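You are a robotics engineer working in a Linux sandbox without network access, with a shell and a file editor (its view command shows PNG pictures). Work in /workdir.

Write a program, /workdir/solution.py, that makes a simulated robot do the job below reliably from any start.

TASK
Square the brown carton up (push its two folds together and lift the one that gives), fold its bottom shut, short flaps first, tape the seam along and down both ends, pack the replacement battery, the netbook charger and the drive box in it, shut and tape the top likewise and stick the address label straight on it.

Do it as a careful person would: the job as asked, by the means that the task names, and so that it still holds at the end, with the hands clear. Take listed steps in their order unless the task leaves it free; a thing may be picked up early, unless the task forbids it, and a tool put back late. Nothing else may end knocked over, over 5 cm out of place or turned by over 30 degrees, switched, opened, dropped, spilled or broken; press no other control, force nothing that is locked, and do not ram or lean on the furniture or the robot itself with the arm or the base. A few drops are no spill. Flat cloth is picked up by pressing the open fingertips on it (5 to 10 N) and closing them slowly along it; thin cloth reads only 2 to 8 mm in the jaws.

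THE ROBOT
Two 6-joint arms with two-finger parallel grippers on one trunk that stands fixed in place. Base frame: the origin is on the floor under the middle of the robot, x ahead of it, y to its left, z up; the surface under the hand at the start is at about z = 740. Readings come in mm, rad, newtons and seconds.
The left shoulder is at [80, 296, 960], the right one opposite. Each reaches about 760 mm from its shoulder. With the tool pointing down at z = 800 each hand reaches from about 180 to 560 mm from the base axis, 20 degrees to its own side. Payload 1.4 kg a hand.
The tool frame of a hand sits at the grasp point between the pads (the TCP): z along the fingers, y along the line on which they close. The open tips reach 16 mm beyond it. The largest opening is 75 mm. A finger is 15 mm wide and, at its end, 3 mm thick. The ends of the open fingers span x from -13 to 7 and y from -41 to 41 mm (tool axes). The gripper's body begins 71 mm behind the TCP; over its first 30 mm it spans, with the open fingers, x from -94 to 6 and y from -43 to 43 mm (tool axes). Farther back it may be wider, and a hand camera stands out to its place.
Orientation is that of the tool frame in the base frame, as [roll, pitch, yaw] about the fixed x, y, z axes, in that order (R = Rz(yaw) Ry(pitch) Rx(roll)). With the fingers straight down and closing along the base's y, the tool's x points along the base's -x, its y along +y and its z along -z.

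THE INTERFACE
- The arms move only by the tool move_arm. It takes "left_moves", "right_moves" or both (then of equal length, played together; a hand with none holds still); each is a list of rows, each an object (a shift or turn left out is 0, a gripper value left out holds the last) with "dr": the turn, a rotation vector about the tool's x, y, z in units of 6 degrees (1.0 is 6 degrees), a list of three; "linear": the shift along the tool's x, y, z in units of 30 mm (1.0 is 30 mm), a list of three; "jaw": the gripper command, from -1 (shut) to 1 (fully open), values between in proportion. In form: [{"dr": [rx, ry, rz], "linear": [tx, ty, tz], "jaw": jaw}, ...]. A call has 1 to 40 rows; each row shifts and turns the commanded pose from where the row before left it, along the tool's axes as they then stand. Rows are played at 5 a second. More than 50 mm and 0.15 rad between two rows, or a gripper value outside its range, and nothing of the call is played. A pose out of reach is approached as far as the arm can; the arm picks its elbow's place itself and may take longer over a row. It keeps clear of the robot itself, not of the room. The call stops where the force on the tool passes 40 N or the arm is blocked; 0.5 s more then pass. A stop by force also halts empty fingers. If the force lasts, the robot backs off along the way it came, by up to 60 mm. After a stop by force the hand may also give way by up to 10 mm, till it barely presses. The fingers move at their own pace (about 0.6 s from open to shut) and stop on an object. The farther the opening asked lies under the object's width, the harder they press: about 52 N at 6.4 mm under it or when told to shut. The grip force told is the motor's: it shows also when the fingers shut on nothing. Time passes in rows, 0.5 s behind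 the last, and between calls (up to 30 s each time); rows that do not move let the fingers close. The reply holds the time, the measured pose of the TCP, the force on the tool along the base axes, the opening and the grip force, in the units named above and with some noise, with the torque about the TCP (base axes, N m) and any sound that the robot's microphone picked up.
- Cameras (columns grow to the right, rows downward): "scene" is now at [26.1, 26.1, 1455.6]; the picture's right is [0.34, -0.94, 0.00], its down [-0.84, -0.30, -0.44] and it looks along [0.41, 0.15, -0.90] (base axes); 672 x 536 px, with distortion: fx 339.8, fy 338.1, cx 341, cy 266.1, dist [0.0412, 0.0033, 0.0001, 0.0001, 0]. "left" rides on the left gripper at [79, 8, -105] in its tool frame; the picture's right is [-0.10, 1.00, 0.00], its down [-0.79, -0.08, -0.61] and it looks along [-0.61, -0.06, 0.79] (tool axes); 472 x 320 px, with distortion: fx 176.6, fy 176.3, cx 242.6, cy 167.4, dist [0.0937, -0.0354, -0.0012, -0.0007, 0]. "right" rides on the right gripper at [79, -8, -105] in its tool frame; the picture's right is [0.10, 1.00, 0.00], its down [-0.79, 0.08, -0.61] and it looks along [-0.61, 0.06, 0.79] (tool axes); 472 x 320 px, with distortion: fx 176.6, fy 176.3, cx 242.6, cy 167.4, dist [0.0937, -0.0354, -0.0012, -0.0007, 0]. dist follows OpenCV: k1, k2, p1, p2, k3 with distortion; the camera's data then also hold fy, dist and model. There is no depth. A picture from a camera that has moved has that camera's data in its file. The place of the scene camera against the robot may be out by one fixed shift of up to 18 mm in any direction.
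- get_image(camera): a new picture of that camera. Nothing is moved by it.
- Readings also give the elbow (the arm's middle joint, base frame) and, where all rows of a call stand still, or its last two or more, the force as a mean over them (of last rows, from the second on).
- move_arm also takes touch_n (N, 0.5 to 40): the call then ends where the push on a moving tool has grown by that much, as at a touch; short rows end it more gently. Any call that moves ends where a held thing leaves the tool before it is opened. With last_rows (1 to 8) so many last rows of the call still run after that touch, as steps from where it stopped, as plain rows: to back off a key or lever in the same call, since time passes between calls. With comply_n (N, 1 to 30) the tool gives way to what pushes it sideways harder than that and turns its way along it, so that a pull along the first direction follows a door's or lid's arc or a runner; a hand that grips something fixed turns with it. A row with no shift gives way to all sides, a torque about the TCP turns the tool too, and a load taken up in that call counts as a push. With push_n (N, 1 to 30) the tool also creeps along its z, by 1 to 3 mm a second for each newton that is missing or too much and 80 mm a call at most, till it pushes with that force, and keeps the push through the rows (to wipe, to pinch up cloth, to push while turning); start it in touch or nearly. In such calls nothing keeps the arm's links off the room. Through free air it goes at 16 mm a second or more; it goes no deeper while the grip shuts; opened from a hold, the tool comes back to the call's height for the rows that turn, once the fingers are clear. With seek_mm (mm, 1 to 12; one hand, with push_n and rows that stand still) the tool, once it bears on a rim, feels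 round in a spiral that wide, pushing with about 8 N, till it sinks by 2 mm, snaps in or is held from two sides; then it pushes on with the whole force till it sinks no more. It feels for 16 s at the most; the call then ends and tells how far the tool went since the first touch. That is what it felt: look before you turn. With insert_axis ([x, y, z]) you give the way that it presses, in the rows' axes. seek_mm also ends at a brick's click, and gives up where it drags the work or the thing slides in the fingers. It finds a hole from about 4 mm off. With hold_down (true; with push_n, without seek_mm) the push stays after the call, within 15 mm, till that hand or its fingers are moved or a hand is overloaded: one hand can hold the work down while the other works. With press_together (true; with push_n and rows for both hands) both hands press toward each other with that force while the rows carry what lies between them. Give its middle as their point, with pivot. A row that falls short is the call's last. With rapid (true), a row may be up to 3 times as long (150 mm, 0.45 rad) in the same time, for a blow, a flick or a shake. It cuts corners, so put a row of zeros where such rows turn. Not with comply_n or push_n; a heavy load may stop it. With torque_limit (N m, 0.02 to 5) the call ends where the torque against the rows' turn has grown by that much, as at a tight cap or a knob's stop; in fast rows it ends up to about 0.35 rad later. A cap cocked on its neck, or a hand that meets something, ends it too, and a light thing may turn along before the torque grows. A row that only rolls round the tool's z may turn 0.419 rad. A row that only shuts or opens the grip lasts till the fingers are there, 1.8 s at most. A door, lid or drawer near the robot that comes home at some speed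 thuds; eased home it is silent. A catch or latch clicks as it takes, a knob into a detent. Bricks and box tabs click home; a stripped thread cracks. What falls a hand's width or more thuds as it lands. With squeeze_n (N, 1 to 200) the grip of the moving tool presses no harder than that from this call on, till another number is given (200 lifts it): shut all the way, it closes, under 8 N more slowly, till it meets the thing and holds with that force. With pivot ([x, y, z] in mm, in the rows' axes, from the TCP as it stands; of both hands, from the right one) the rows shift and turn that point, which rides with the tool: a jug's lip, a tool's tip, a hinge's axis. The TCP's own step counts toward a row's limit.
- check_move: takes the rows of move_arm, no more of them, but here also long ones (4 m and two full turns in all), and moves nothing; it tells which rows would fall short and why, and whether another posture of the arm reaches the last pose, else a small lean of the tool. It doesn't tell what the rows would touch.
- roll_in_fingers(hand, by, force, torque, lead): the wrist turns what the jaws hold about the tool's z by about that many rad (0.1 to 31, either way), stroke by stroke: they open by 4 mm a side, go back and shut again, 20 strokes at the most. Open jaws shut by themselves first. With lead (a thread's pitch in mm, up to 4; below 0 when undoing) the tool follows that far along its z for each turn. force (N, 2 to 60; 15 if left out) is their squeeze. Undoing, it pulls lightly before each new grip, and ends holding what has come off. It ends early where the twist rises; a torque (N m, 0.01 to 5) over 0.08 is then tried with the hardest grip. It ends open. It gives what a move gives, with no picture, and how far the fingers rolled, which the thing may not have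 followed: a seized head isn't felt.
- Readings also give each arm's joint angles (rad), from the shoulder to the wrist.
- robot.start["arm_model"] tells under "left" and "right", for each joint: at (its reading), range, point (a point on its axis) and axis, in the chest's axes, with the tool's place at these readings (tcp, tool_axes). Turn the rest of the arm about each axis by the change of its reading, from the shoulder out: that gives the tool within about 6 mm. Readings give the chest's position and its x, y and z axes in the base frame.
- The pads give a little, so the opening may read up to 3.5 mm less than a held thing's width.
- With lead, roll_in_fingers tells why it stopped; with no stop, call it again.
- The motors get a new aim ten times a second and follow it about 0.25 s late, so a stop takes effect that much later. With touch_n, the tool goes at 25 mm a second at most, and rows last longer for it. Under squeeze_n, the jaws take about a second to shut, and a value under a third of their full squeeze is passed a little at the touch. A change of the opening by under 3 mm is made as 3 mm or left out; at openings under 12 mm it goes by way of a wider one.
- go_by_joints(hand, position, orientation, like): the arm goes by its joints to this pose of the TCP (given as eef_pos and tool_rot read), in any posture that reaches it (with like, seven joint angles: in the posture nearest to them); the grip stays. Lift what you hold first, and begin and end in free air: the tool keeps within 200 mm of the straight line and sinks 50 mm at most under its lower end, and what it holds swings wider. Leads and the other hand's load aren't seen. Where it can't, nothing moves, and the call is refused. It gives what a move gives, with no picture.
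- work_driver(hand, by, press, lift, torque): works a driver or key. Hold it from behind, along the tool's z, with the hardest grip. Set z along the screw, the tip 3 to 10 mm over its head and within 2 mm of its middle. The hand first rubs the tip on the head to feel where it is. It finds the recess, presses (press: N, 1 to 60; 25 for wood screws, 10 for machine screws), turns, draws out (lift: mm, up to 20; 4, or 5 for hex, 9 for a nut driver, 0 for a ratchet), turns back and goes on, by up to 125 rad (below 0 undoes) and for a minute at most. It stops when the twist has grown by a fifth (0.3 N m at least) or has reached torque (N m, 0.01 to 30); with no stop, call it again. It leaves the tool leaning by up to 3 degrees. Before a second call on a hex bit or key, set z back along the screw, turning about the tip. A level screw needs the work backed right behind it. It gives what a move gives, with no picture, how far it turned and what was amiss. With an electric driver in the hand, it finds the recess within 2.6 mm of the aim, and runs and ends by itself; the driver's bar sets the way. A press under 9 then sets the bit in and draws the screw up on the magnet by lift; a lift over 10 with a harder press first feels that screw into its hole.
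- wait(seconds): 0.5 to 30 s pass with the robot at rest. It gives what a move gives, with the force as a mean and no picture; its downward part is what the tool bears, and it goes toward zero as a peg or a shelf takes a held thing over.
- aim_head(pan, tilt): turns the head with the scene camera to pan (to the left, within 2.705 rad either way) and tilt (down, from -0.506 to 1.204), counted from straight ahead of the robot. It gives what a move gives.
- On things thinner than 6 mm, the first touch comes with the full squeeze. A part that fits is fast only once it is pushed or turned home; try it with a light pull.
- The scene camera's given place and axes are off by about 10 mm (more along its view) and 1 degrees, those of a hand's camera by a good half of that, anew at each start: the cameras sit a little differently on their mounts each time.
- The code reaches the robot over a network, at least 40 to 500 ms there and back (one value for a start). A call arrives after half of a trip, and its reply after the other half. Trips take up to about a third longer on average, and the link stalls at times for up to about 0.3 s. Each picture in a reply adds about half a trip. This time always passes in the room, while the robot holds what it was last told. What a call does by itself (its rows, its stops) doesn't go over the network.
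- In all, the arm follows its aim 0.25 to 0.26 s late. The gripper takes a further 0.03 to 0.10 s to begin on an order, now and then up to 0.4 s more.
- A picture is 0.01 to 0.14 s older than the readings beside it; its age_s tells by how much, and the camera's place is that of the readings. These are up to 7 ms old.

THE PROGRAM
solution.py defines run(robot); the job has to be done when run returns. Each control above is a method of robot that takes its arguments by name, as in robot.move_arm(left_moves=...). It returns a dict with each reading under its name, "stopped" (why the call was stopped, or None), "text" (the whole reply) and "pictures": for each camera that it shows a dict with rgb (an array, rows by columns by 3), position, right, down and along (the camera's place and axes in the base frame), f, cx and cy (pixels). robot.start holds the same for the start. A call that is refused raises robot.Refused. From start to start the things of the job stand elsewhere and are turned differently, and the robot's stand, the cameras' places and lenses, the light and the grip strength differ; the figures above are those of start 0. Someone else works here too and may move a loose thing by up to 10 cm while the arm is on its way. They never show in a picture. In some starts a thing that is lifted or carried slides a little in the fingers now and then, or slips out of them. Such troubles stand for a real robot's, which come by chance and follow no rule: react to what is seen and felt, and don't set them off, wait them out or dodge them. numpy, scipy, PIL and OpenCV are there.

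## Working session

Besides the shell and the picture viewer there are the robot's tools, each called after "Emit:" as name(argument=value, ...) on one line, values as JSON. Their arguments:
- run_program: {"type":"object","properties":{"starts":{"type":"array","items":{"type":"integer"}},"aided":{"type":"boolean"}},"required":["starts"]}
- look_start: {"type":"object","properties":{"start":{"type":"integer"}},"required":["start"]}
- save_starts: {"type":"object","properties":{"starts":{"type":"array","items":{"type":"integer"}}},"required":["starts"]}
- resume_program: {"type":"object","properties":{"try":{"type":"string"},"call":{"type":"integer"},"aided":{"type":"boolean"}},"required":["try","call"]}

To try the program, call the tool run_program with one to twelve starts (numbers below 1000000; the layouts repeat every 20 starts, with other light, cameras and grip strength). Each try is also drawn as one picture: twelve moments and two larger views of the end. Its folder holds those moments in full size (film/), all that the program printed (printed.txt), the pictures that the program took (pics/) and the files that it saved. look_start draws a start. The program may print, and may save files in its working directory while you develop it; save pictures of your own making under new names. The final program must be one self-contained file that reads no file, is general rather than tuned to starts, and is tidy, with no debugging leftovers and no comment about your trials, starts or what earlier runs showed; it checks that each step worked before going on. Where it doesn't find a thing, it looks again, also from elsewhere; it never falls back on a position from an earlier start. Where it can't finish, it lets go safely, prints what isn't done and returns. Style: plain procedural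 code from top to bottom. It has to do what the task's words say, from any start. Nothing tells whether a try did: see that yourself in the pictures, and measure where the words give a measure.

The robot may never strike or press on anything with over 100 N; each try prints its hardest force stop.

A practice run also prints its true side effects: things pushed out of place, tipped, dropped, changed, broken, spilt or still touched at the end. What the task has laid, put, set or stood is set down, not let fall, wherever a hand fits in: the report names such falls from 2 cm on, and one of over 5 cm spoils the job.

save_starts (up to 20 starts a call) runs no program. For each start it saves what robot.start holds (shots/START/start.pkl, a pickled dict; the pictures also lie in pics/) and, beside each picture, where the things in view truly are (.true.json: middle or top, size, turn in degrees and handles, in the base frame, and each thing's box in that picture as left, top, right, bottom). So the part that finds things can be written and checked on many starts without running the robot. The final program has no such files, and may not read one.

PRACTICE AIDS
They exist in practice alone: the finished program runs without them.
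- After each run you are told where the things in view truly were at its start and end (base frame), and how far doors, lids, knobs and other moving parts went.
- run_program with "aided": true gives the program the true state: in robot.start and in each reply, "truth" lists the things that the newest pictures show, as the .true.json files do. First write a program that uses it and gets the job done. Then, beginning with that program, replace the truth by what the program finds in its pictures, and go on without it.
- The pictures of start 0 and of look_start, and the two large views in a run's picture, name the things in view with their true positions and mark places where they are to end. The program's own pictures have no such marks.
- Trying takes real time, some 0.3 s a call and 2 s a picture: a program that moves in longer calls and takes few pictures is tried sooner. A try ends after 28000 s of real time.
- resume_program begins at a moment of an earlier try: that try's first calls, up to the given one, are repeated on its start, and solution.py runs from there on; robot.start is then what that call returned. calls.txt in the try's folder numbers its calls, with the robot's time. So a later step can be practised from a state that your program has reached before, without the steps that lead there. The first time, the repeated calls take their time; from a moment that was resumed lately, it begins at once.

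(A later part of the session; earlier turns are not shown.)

```bash
cd /workdir; ls fz | wc -l; grep -l "Not done\|Error" fz/*.txt; grep -h "Trouble\|!!" fz/*.txt | sort | uniq -c | sort -rn | head -30; ps aux | grep -c dry.py; cat tmp/top.txt | head -20; wc -l src/*.py
```

```text
69
      2    !! 459 ['take_label', 'label', 'attempt'] ['r'] margin 53 trunk 99 arms 99 fixed 3 
      2    !! 455 ['take_label', 'label', 'attempt'] ['r'] margin 52 trunk 99 arms 99 fixed 3 
      2    !! 454 ['go', 'take_label', 'label'] ['r'] margin 52 trunk 99 arms 99 fixed -1 
      2    !! 445 ['go', 'take_label', 'label'] ['l'] margin 42 trunk 99 arms 99 fixed -1 
      1 Trouble: the label can't be brought to the carton
      1    !! 467 ['go', 'take_label', 'label'] ['r'] margin 39 trunk 99 arms 99 fixed -1 
      1    !! 466 ['go', 'take_label', 'label'] ['r'] margin 30 trunk 99 arms 99 fixed -1 
      1    !! 464 ['take_label', 'label', 'attempt'] ['r'] margin 52 trunk 99 arms 99 fixed 3 
      1    !! 464 ['go', 'take_label', 'label'] ['r'] margin 38 trunk 99 arms 99 fixed -1 
      1    !! 463 ['go', 'take_label', 'label'] ['r'] margin 52 trunk 99 arms 99 fixed -1 
      1    !! 459 ['take_label', 'label', 'attempt'] ['r'] margin 50 trunk 99 arms 99 fixed 3 
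      1    !! 458 ['go', 'take_label', 'label'] ['r'] margin 54 trunk 99 arms 99 fixed -1 
      1    !! 458 ['go', 'take_label', 'label'] ['r'] margin 53 trunk 99 arms 99 fixed -1 
      1    !! 458 ['go', 'take_label', 'label'] ['r'] margin 52 trunk 99 arms 99 fixed -1 
      1    !! 458 ['go', 'take_label', 'label'] ['r'] margin 38 trunk 99 arms 99 fixed -1 
      1    !! 458 ['go', 'take_label', 'label'] ['r'] margin 37 trunk 99 arms 99 fixed -1 
      1    !! 457 ['go', 'take_label', 'label'] ['r'] margin 40 trunk 99 arms 99 fixed -1 
      1    !! 456 ['take_label', 'label', 'attempt'] ['r'] margin 52 trunk 99 arms 99 fixed 3 
      1    !! 455 ['go', 'take_label', 'label'] ['r'] margin 52 trunk 99 arms 99 fixed -1 
      1    !! 451 ['go', 'take_label', 'label'] ['r'] margin 43 trunk 99 arms 99 fixed -1 
      1    !! 451 ['go', 'take_label', 'label'] ['r'] margin 25 trunk 99 arms 99 fixed -2 
      1    !! 451 ['go', 'take_label', 'label'] ['r'] margin 22 trunk 99 arms 99 fixed -2 
      1    !! 451 ['go', 'take_label', 'label'] ['l'] margin 31 trunk 99 arms 99 fixed -1 
      1    !! 450 ['take_label', 'label', 'attempt'] ['r'] margin 52 trunk 99 arms 99 fixed 3 
      1    !! 449 ['go', 'take_label', 'label'] ['r'] margin 54 trunk 99 arms 99 fixed -1 
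      1    !! 448 ['go', 'take_label', 'label'] ['r'] margin 45 trunk 99 arms 99 fixed -1 
      1    !! 448 ['go', 'take_label', 'label'] ['r'] margin 26 trunk 99 arms 99 fixed -1 
      1    !! 448 ['go', 'take_label', 'label'] ['l'] margin 27 trunk 99 arms 99 fixed -1 
      1    !! 446 ['take_label', 'label', 'attempt'] ['l'] margin 32 trunk 99 arms 99 fixed 2 
      1    !! 446 ['take_label', 'label', 'attempt'] ['l'] margin 19 trunk 95 arms 99 fixed 3 
6
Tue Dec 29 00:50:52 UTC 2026
  PID USER      PR  NI    VIRT    RES    SHR S  %CPU  %MEM     TIME+ COMMAND
23392 agent     20   0  492124 113040  53012 R  15.8   2.8   0:48.84 python3.13
23394 agent     20   0  536732 157880  53220 R  15.8   3.9   0:34.81 python3.13
23414 agent     20   0  528772 149780  53064 R  15.8   3.7   0:33.09 python3.13
23434 agent     20   0  528772 149828  53104 R  15.8   3.7   0:30.34 python3.13
23468 agent     20   0  541716 162544  52900 R  15.8   4.0   0:28.30 python3.13
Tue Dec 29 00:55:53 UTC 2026
  PID USER      PR  NI    VIRT    RES    SHR S  %CPU  %MEM     TIME+ COMMAND
23497 agent     39  19  405832  99452  44600 R  93.8   2.4   0:12.15 python3.13
23499 agent     39  19  402400  96056  44516 R  74.1   2.4   0:07.31 python3.13
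23402 agent     20   0  550756 172056  53356 R  14.8   4.2   1:16.02 python3.13
    1 root      10 -10   84460  27812   9888 S   4.9   0.7   7:10.58 process_a+
23396 agent     20   0   19308  15656   8796 S   4.9   0.4   0:01.09 python3.13
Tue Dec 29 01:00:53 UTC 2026
  PID USER      PR  NI    VIRT    RES    SHR S  %CPU  %MEM     TIME+ COMMAND
23517 agent     39  19  405784 100680  45732 R  59.0   2.5   0:40.42 python3.13
23434 agent     20   0  505360 126608  53276 S  49.2   3.1   1:16.39 python3.13
23520 agent     39  19  453076 147068  44940 R  29.5   3.6   0:16.39 python3.13
23438 agent     20   0  562192 183628  53436 S  24.6   4.5   1:30.26 python3.13
    10 src/cam0.py
    93 src/debug.py
    89 src/edge0.py
   288 src/fold.py
   449 src/handle.py
   119 src/kin.py
   171 src/label.py
   115 src/main.py
   273 src/motion.py
    81 src/motion0.py
   173 src/pack.py
   180 src/room.py
   322 src/square.py
   145 src/survey.py
   244 src/tape.py
   110 src/things.py
   113 src/tip.py
   223 src/vision.py
  3198 total
```

```bash
cd /workdir; cat fuzz.sh; cat mk.sh; cat src/debug.py
```

```text
#!/bin/bash
# fuzz.sh procs seed... : perturbed dry runs of all layouts
export OMP_NUM_THREADS=1 OPENBLAS_NUM_THREADS=1; P=$1; shift; mkdir -p fz; cp solution.py fz/sol.py; export SOL=fz/sol.py
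for k in "$@"; do for l in $(seq 0 19); do echo "$l $k"; done; done | xargs -P$P -L1 sh -c 'nice -n 19 python dry.py $0 $1 > fz/L$0_$1.txt 2>&1'
#!/bin/bash
(for f in $(cat parts.txt); do cat src/$f.py; done; cat src/debug.py "$@") > solution.py

import pickle,os,copy,time
np.set_printoptions(precision=1,suppress=True,linewidth=170)
DBG=SimpleNamespace(T={},n=0,aid=False)
NAMES={'battery':'replacement battery','charger':'netbook charger','drive box':'drive box','feeder':'label feeder','gun':'red tape gun','leaflet':'carton leaflet','carton':'brown carton'}
_call=call
_print=print
LOG=open('log.txt','a',buffering=1)
def print(*a):
    _print(*a,file=LOG)
    if str(a[0]).startswith(('Trouble','Not','The carton')) or getattr(DBG,'loud',0): _print(DBG.n,*a)
def steps_from(k,last=99):
    for i,(name,step) in list(enumerate(STEPS))[k:last+1]:
        print('=====',i,name,'t',bot.reply.get('clock'))
        if not attempt(step): return print('Not done',i,name)
        cshow('done',DBG.aid); checkpoint(str(i+1))
    print('The carton is done')
def whole(robot):
    connect(robot); DBG.aid='truth' in robot.start
    for t in robot.start.get('truth') or []: DBG.T[t['name']]=t
    survey(); errs(); print(bot.table,{n:t.state.round() for n,t in things.items()}); checkpoint('survey'); steps_from(0)
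def call(name,**args):
    r=_call(name,**args); DBG.n+=1
    for t in r.get('truth') or []: DBG.T[t['name']]=t
    for k in r:
        if k not in bot.robot.start and 'allow a turn' not in k and 'mean' not in k and 'hardest' not in k and k not in('taken','stops so far') and 'stopped in' not in k: print(f'  [{DBG.n}] {k}: {str(r[k])[:160]}')
    if r.get('stopped'): print(f'  [{DBG.n}] STOP',r['stopped'][:200])
    return r
def world(): return dict(arms={h:dict(vars(a)) for h,a in bot.arms.items()},T=DBG.T,n=DBG.n,bot={k:v for k,v in vars(bot).items() if k not in('robot','reply','arms','labelling')},
    things={n:{**vars(t),'model':t.model.__name__ if callable(t.model) else None if t.model is MODELS.get(n) else t.model} for n,t in things.items()})
def set_world(d):
    for h,a in bot.arms.items(): vars(a).update(d['arms'][h])
    vars(bot).update(d['bot']); DBG.T=d['T']; DBG.n=d['n']; things.clear()
    for n,t in d['things'].items(): things[n]=SimpleNamespace(**{'mirage':np.zeros(3),**t,'model':globals()[t['model']] if isinstance(t['model'],str) else t['model'] or MODELS.get(n)})
def keep(r,cam,tag):
    p=r['pictures'][cam]; cv2.imwrite(tag+'.png',p['rgb'][:,:,::-1]); pickle.dump(dict(p=p,truth=r.get('truth'),**world()),open(tag+'.pkl','wb'))
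def snap(cam,tag): keep(call('get_image',camera=cam),cam,tag)
_view_from=view_from
def view_from(reply,camera):
    if bot.robot and 'stopped' in reply: keep(reply,camera,'v%03d_%s'%(DBG.n,camera))
    return _view_from(reply,camera)
def checkpoint(name,**extra):
    pickle.dump(dict(extra=extra,**world()),open(f'ck_{name}.pkl','wb')); print(f'== checkpoint {name} call {DBG.n}')
def restore(robot,path):
    L,R=connect(robot); d=pickle.load(open('/workdir/runs/'+path+'.pkl','rb')); set_world(d); take_readings(robot.start)
    return L,R,d.get('extra')
def angles(): return ' '.join('%s:%d'%(''.join(w[0] for w in n.split()[2:]),t['now']) for n,t in sorted(DBG.T.items()) if 'now' in t and abs(t['now'])>2.5 and not n.endswith(('back wall','right wall')) and not ('bottom' in n and t['now']>88))
def cpose():
    T=DBG.T; f=np.array(T['brown carton']['centre']); b=T['brown carton back wall']; n=-unit(b['axis']); v=f-np.array(b['centre']); v=unit(v-n*(v@n))
    return (f+np.array(b['centre']))/2, np.column_stack([np.cross(v,n),v,n])
def cshow(tag='',fresh=False):
    if fresh: call('get_image',camera='scene')
    if 'brown carton' not in DBG.T: return print(f'#{DBG.n} {tag}')
    c,C=cpose(); t=DBG.T['brown carton']; print(f'#{DBG.n} {tag} c',c.round(),t['yaw'],'n',(C[:,2]*100).round().astype(int),angles())
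def tshow(name,tag=''):
    t=DBG.T.get(NAMES[name],{}); print(f'#{DBG.n} {tag} {name} true',t.get('centre'),t.get('yaw'),t.get('tilt'),'mine',things[name].state if name in things else None)
def brief(arm,tag=''):
    p,R=pose_of(arm)
    print(f'   {tag} {arm.side[0]} p',p,'err',p-arm.goal[0],np.degrees(rotvec(R@arm.goal[1].T)),'felt',felt(arm),'F',arm.force.round(),'w',arm.width)
def errs():
    print('  ',*['%s%s'%(n[:3],vec(*(t.state[:2]-DBG.T[NAMES[n]]['centre'][:2]),(t.state[2]-DBG.T[NAMES[n]]['yaw']+90)%180-90).round()) for n,t in things.items() if NAMES.get(n) in DBG.T])
def flapshow(arm):
    call('get_image',camera=arm.side); p,R=pose_of(arm); T=DBG.T
    k='brown carton back bottom flap' if things['carton'].state[3]>120 else min(('brown carton back top flap','brown carton front top flap'),key=lambda n:size(T[n]['centre']-p))
    print('   jaw',arm.jaw,arm.width,'flap in tool',((T[k]['centre']-p)@R).round(),'err',(p-arm.goal[0]).round(),angles())
def heldshow():
    if not DBG.aid: return
    m=DBG.held.model(DBG.held.state[3:]); A=m[0][1]; o=m[0][0]+Z*TABLE-A@vec(35.4,9,29.4); t=DBG.T.get('red tape gun',{}); print('      centre',o+A@vec(0,0,29),'true',t.get('centre'),'z',A[:,2]*100,'roller',o+A@ROLLER,{k:v for k,v in t.items() if k not in('name','box','centre','size')})
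def nearest(arm,name='carton'):
    b=body(arm,arm.q,arm.width,()); g=np.array([box_gap(b,p) for p in parts_of(things[name])]); print('     near',*['b%d/p%d:%d'%(k%g.shape[1],k//g.shape[1],g.flat[k]) for k in np.argsort(g,None)[:4]])
def lshow():
    if 'address label' in DBG.T: print('     label',{k:v for k,v in DBG.T['address label'].items() if k not in('name','box')})
def watch(arm,target,tag,far=230,way=None):
    R=tools((0,20,40,60,75),30,30); mp,ma=MOUNT[arm.side]; ray=R@(ma@unit(vec(0,-.3,1))); p=target-ray*far-R@mp
    e=np.minimum(ease_of(arm,(p,R)),25)+(0 if way is None else 20*ray@unit(way)); k=e.argmax(); travel(arm,(p[k],R[k])); call('wait',seconds=.5); snap(arm.side,tag)
def laidshow(arm,name):
    snap(arm.side,'laid_'+name[:3])
    if DBG.aid: cshow('out'); t=DBG.T[NAMES[name]]; o,F=frame_of(things['carton'].state); print('   true in carton',(t['centre']-o)@F,t['yaw']-things['carton'].state[2],t.get('tilt'))
LEADS=open('leads.txt','a',buffering=1)
def leadlog(arms,reply):
    for arm in arms:
        aim=arm.aim
        p,R=forward(arm.side,arm.q)[:2]; dr=np.degrees(size(rotvec(R.T@aim[1]))); dp=aim[0]-p
        if size(dp)>60 or reply['stopped']: _print(DBG.n,arm.side[0],'dr %.1f dp %.0f'%(dr,size(dp)),dp.round(),np.degrees(inverse(arm.side,*aim)[0]-arm.q),'F',arm.force.round(),'STOP' if reply['stopped'] else '',file=LEADS)
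def auto(robot,count=99,aid=True):
    import glob
    connect(robot); q=np.r_[bot.arms['left'].q,bot.arms['right'].q]; best=(9,None)
    for f in sorted(glob.glob('/workdir/runs/*/ck_*.pkl')):
        if f.split('/')[3]<'081': continue
        d=pickle.load(open(f,'rb')); e=np.abs(np.r_[d['arms']['left']['q'],d['arms']['right']['q']]-q).max()
        if e<=best[0]: best=e,f
    path=best[1][14:-4]; print('resuming',path,best[0]); restore(robot,path); DBG.aid='truth' in robot.start
    k=path.split('ck_')[1]; k=0 if k=='survey' else int(k); steps_from(k,k+count-1)
```

```bash
cd /workdir; grep -l "Trouble" fz/*.txt; f=$(grep -l "Trouble" fz/*.txt | head -1); tail -15 $f; grep -h "!!" fz/*.txt | grep -v take_label | sed 's/!! [0-9]* //' | sed 's/margin.*//' | sort | uniq -c | sort -rn | head; grep -L "carton is done" fz/L*.txt; cat dry.py
```

```text
fz/L7_3.txt
   (127, -40) [-0.  0. -0.] [-1. -0.  0.]
   (135, -40) [-0.  0. -0.] [-0. -0.  0.]
   (160, -35) [-0.  0. -0.] [-0. -0.  0.]
rips [ 7. 12. 10.]
===== 14 put the tape gun back t None
turn gun [ 475.  -494.4   36.3] [ 503.6 -480.5   16.8] [ 54.4  62.2  45.1  24.5 -64.  -62.  -66.5 -70.8]
take gun right 21.5
===== 15 stick the label on t None
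Trouble: the label can't be brought to the carton
label 11 right 1 35 [ 0. 22. 90.] 35.0
   !! 458 ['go', 'take_label', 'label'] ['r'] margin 52 trunk 99 arms 99 fixed -1 
   !! 459 ['take_label', 'label', 'attempt'] ['r'] margin 50 trunk 99 arms 99 fixed 3 
label fit 0.7 [421.2  98.3 260. ] [421.2  98.3 837. ] 260.0
The carton is done
dry end, calls 497 cpu 75
      2    ['go', 'tape', 'attempt'] ['r'] 
fz/L6_4.txt
fz/L7_4.txt
"""dry-run solution.py without the simulator: arms go exactly to their goals, every look confirms the belief. usage: dry.py [layout]"""
import sys,pickle,glob,numpy as np,time
G={'__name__':'x'}; exec(open(__import__('os').environ.get('SOL','solution.py')).read(),G)
bot,DBG,things=G['bot'],G['DBG'],G['things']; NS=G['SimpleNamespace']
def mk(side): return NS(side=side,bias=np.zeros(6),drive=np.zeros(6),cal=np.zeros(15),load=None,held=None,holds=(),push=np.zeros(3),point=G['TIP'],jaw=75.,width=75.,q=G['PARKED'].copy(),force=np.zeros(3))
def call(name,**a): DBG.n+=1; bot.reply={'stopped':None,'heard':'rip'}; return bot.reply
def follow(*moves,**k):
    DBG.n+=1; n=max(len(m[1]) for m in moves); wm,wg,wa,wt=99,99,99,99; bot.heard='rip'
    for i in range(n):
        for arm,path,*push in moves:
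            if push: arm.push=np.array(push[0],float)
            arm.goal=path[min(i,len(path)-1)]; arm.q,m=G['joints_for'](arm,*arm.goal); wm=min(wm,np.degrees(m)); arm.aim=arm.goal; arm.width=max(arm.jaw,3)
        B=[G['body'](a,a.q) for a in bot.arms.values()]
        wa=min(wa,G['ball_gap'](*B).min()); wg=min(wg,*[G['trunk_gap'](a,a.q) for a in bot.arms.values()])
        wt=min([wt]+[G['thing_gap'](np.vstack(B),things[t]).min() for t in ('leaflet','feeder') if t in things])
    if wm<-4 or wg<3 or wa<22 or wt<3:
        f=sys._getframe(1); names=[]
        while f and len(names)<3: names.append(f.f_code.co_name); f=f.f_back
        print(f'   !! {DBG.n} {names} {[m[0].side[0] for m in moves]} margin {wm:.0f} trunk {wg:.0f} arms {wa:.0f} fixed {wt:.0f}',np.degrees(moves[0][0].q).round() if wm<2 else '')
def set_jaw(arm,w,**k): arm.jaw=w; arm.width=max(w,sys._getframe(1).f_locals.get('widths',[0 if sys._getframe(1).f_code.co_name=='take_label' else 3])[0])
def restore(robot,path):
    d=pickle.load(open('/workdir/runs/'+path+'.pkl','rb')); bot.arms={s:mk(s) for s in G['SIDES']}; G['set_world'](d)
    return bot.arms['left'],bot.arms['right'],d['extra']
def connect(robot):
    bot.arms={s:mk(s) for s in G['SIDES']}
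    for a in bot.arms.values(): a.goal=a.aim=G['pose_of'](a)
    return bot.arms['left'],bot.arms['right']
def survey():
    exec(open('layouts.py').read(),G); G['glob']=glob; assert G['layout'](int(sys.argv[1]))
nop=lambda *a,**k:None
G.update(felt=lambda a:a.push+1e-3,call=call,follow=follow,restore=restore,set_jaw=set_jaw,connect=connect,survey=survey,look=nop,refit=lambda v,t,w:0.7+0.01*(len(t.state)>8 and t.state[8]==3),grip_seen=lambda a,n,g,c:g,
  **{n:nop for n in 'snap checkpoint brief cshow settle tshow flapshow heldshow errs views lshow nearest laidshow'.split()})
if len(sys.argv)>2:
    rng=np.random.default_rng(int(sys.argv[2])*100+int(sys.argv[1])); vec=G['vec']; seen={}; event={'n':int(rng.integers(1,7))}
    def survey():
        exec(open('layouts.py').read(),G); G['glob']=glob; assert G['layout'](int(sys.argv[1])); shift=rng.normal(0,5,2)
        for t in things.values(): t.state[:3]+=np.r_[shift,0]+rng.normal(0,1,3)*vec(2.5,2.5,1)
        bot.table=tuple(np.array(bot.table)+shift+rng.normal(0,4,2)); print(bot.table,{n:t.state.round() for n,t in things.items()})
    def fits(t,state):
        b=G['placed_balls'](state,G['balls_of'](G['MODELS'][t.name],20))
        return G['gaps'](b,skip=(t.name,'table')).min()>8 and G['on_table'](b).min()>-5
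    def refit(v,t,w):
        old=seen.get(t.name)
        if old is not None and G['apart'](old,t.state)>14 and t.name not in('leaflet','feeder'):
            t.state[:3]+=rng.normal(0,1,3)*(vec(5,5,2) if t.name=='carton' else vec(3,3,1))
        if t.name in G['ITEMS'] and sys._getframe(2).f_code.co_name=='take':
            event['n']-=1
            if event['n']==0:
                for _ in range(50):
                    a=rng.uniform(0,6.28); s=t.state+vec(np.cos(a),np.sin(a),0)*rng.uniform(50,100)
                    if all(fits(t,t.state+(s-t.state)*u) for u in (.33,.66,1)): print('EVENT',t.name,t.state,s); t.state=s; break
        seen[t.name]=t.state[:3].copy()
        return 0.7+0.01*(len(t.state)>8 and t.state[8]==3)
    G.update(survey=survey,refit=refit)
G['tape_is_on_top']=lambda c:False
if 'DRY' in G: G['DRY'](G)
DBG.dry=1; G['print']=print; bot.robot=NS(Refused=KeyboardInterrupt,start={}); bot.reply={}; t=time.time(); G['run'](bot.robot); print('dry end, calls',DBG.n,'cpu %.0f'%(time.time()-t))
```

```bash
cd /workdir; grep -n "cshow\|brief(\|snap(\|print(\|DBG\|flapshow\|heldshow\|checkpoint\|tshow\|lshow\|nearest(\|laidshow\|leadlog\|errs(\|angles()\|DIM\|keep(" $(for f in $(cat parts.txt); do echo src/$f.py; done) | cut -c1-210 | wc; wc -c $(for f in $(cat parts.txt); do echo src/$f.py; done)
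```

```text
     77     589    7291
  3966 src/kin.py
 12466 src/motion.py
  5211 src/things.py
  8536 src/room.py
 12912 src/vision.py
  7511 src/survey.py
 20671 src/handle.py
 16748 src/square.py
 15469 src/fold.py
 13583 src/tape.py
  5976 src/tip.py
  8853 src/pack.py
  7527 src/label.py
  4372 src/main.py
143801 total
```

```bash
cd /workdir; grep -n "cshow\|brief(\|snap(\|print(\|DBG\|flapshow\|heldshow\|checkpoint\|tshow\|lshow\|nearest(\|laidshow\|leadlog\|errs(\|angles()\|DIM\|keep(" $(for f in $(cat parts.txt); do echo src/$f.py; done) | sed 's/^src\///' | cut -c1-200
```

```text
motion.py:155:    reply = call("move_arm", **rows, **options); leadlog(arms,reply)
motion.py:159:        stopped = None; print('   benign',[(pose_of(a)[0]-a.goal[0]).round() for a in arms])
things.py:38:DIM = vec(4, 111.5, 71.5, 67, 108, 72, 71, 70, 113)
things.py:43:    return [(Z * (rim - DIM[0]) - way * DIM[1], way, 0) for way in (X, -X)] + [(Z * rim - way * DIM[2], way, 0) for way in (Y, -Y)]
things.py:52:        panels = [(hinge, *flap_axes(inward, state[1 + k]), DIM[5 + k // 2], DIM[3 + k // 2]), (hinge, -Z, inward, wall, DIM[7 + k // 2]),
things.py:53:                  (hinge - Z * wall, -Z, inward, DIM[5 + k // 2], DIM[3 + k // 2])]
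handle.py:18:    if fit<0.6 or len(found)>1 or not callable(thing.model) and fit<0.7: print('   fit',thing.name,view.camera,*['%.2f'%f for f,_ in found],thing.state)
handle.py:38:    fit, thing.state = max(found, key=lambda one: one[0]); print('seek',name,found)
handle.py:74:    fit, things["carton"] = max(found, key=lambda one: one[0]); print('shapes',[round(f,2) for f,_ in found],things["carton"].state)
handle.py:119:        else: print('moved',thing.name,expected,thing.state)
handle.py:228:        thing.state[:3] = goal[:3]; cshow('slid',DBG.aid)
handle.py:265:    print('   in hand',name,cameras,np.round(fits,2),thing.state[3:]); DBG.held=thing
handle.py:278:    stopped = go(arm, *pose, step=7, learn=False); brief(arm,'at')
handle.py:282:    print('take',name,arm.side,arm.width)
handle.py:326:    locate(held.name, arm.side); tshow(held.name)
handle.py:404:            print('fetch',name,things[name].state)
handle.py:407:        print('move',name,round(score),arm.side,things[name].state.round(),goal.round(),tilt_of(grip[1]).round(),movable,gap)
handle.py:410:            score, arm, grip, goal = best_move(name, NOBODY, item_grips(name), movable, other(arm).side); print('relay',score,goal)
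square.py:99:    print('shove',carton.state,goal,round(score),[(p.round(),tilt_of(R).round()) for p,R in poses])
square.py:108:        carton.state[:] = goal; cshow('shoved',DBG.aid)
square.py:148:        cshow('th%d'%angle,DBG.aid); brief(right); brief(left)
square.py:154:    cshow('over',DBG.aid); brief(right)
square.py:177:    both(at_left_fold(-8, -7), tip_pose(vec(259, 0, -8), turn(Y, 24) @ CAMERA_NEAR, OUTER_TIP), 0, 2, 3); print('   touch',height(left),height(right))
square.py:181:    settle(left, right, within=1.0); print('   at',height(left),height(right))
square.py:184:        cshow('lift %.0f h %.1f %.1f'%(closed_in(state),height(left),height(right)),DBG.aid)
square.py:270:    if DBG.aid: flapshow(arm)
square.py:279:        print('landing',ease,arm.side,camera_side,end)
square.py:301:    cshow('shut',DBG.aid); print(arm.width)
square.py:315:        cshow('hang',DBG.aid)
square.py:317:        cshow('touch',DBG.aid); brief(arm)
square.py:319:        cshow('down',DBG.aid); brief(arm)
fold.py:115:        print('drag',carton.state[:3],end,arm.side,side[k],camera_side[k],lean[k],shift[k],round(score),len(states))
fold.py:133:        cshow('dragged',DBG.aid); brief(arm)
fold.py:158:    k = scores[arm.side].argmax(); print('break',flap,arm.side,[s.max().round() for s in scores.values()],camera_side[k],lean[k],shift[k])
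fold.py:171:    set_jaw(arm, 0, squeeze_n=40); cshow('pinched',DBG.aid); brief(arm)
fold.py:173:        press(arm, poses[:18], -Z * 3); cshow('bent',DBG.aid); brief(arm)
fold.py:177:    go(arm, *backed(arm.goal, 50), step=10, learn=False); cshow('broken',DBG.aid)
fold.py:203:        print('tools',round(score),*[x for R in pair for x in ((R[:,2]*10).round(),(R[:,0]*10).round())])
fold.py:233:    reached, going = np.zeros(2), hands; print('state',state); cshow('swept',DBG.aid); [brief(a) for a,_,_ in hands]
fold.py:240:        if angle in (30,50,140,148): cshow('sh%d'%angle,DBG.aid); print('    ',reached,*[x for a,_,_ in hands for x in (felt(a),(pose_of(a)[0]-a.goal[0]).round())])
fold.py:248:    cshow('off',DBG.aid)
fold.py:266:        if angle in(15,34,55): cshow('lg%d'%angle,DBG.aid); print('    ',*[x for a in (arm,anvil) for x in (felt(a),(pose_of(a)[0]-a.goal[0]).round())])
fold.py:274:    cshow('off',DBG.aid)
tape.py:84:    print('work',len(options),*[max(options, key=lambda option: option[0])[i] for i in (1,3,4,5)])
tape.py:115:    k=np.argmax(np.minimum(ease, 20) - apart(states, home) / 30); print('ready',home,states[k],ease[k])
tape.py:138:        print('turn gun',now,stop,ease)
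tape.py:166:        print('  ',stop[:2],error.round(),(felt(right)@axes).round())
tape.py:213:    stopped = follow((left, line(left.goal, first, 5), -Z * 7), ramp=68, learn=False) or press(left, [first] * 5, holding_push(state, top, True), slack=True); brief(left); print(tilt_of(fi
tape.py:218:    grip = grip_seen(right, "gun", grip, ("right", "left", "scene")); heldshow()
tape.py:222:    brief(right); settle(right, within=3); brief(right)
tape.py:225:    snap('left','t1')
tape.py:232:    press(left, [second] * 5, holding_push(state, top, False), slack=True); brief(left); print(tilt_of(second[1]),(second[0]-frame_of(state)[0])@frame_of(state)[1])
tape.py:238:    bot.rips = np.maximum(bot.rips, rips); print('rips',rips)
tip.py:55:    k=best[np.argmax([score[k] + min(tipping_tools(states[k])[0], 14) for k in best])]; print('tipping',states[k],'score %.0f way %d tools %.0f'%(score[k],in_way[k],tipping_tools(states[k])[
tip.py:94:    checkpoint('t'); print([(R[:,2].round(1),R[:,0].round(1)) for _,R,_ in hands])
tip.py:102:        cshow('tip%d'%b,DBG.aid); brief(pusher); brief(catcher)
tip.py:104:    cshow('low',DBG.aid); brief(catcher)
tip.py:106:    cshow('out',DBG.aid); brief(catcher)
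pack.py:89:        settle(arm); brief(arm,'s0')
pack.py:90:        go(arm, *start, step=6, learn=False); brief(arm,'s1')
pack.py:93:    press(arm, line(start, end, 4) + [end] * 2, way * 2); brief(arm,'s2')
pack.py:103:    print('pack',name,slot,arm.side,[v.max().round() for v in (*scores.values(),*reachable.values())])
pack.py:125:        brief(arm); nearest(arm)
pack.py:131:    go(arm, end[0] + Z * 32 + to_wall * 2, step=5, learn=False); brief(arm,'up')
pack.py:137:    laidshow(arm,name)
label.py:82:    tshow('feeder')
label.py:87:    set_jaw(arm, 0, squeeze_n=40); brief(arm)
label.py:99:    press(arm, [fingertips(spot, R, y)] * 3, -Z * 8); brief(arm)
label.py:111:    settle(arm); lshow()
label.py:112:    follow((arm, line(arm.goal, first, 4) + arc), learn=False); brief(arm); lshow()
label.py:119:    follow((arm, [raised(arc[-1], z) for z in (1, 2, 3)] + sum((line(a, b, 4) for a, b in zip(off, off[1:])), [])), learn=False); lshow()
label.py:142:    print('label fit',fit,label.state,place,yaw); lshow()
label.py:154:        print('label',round(ease),bot.labelling[0].side,*bot.labelling[1:5])
main.py:95:            print("Trouble:", trouble)
main.py:106:        print("Nothing is done:", trouble)
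main.py:113:            print("Not done:", "; ".join(name for name, _ in STEPS[k:]))
main.py:115:    print("The carton is packed, taped and labelled.")
```

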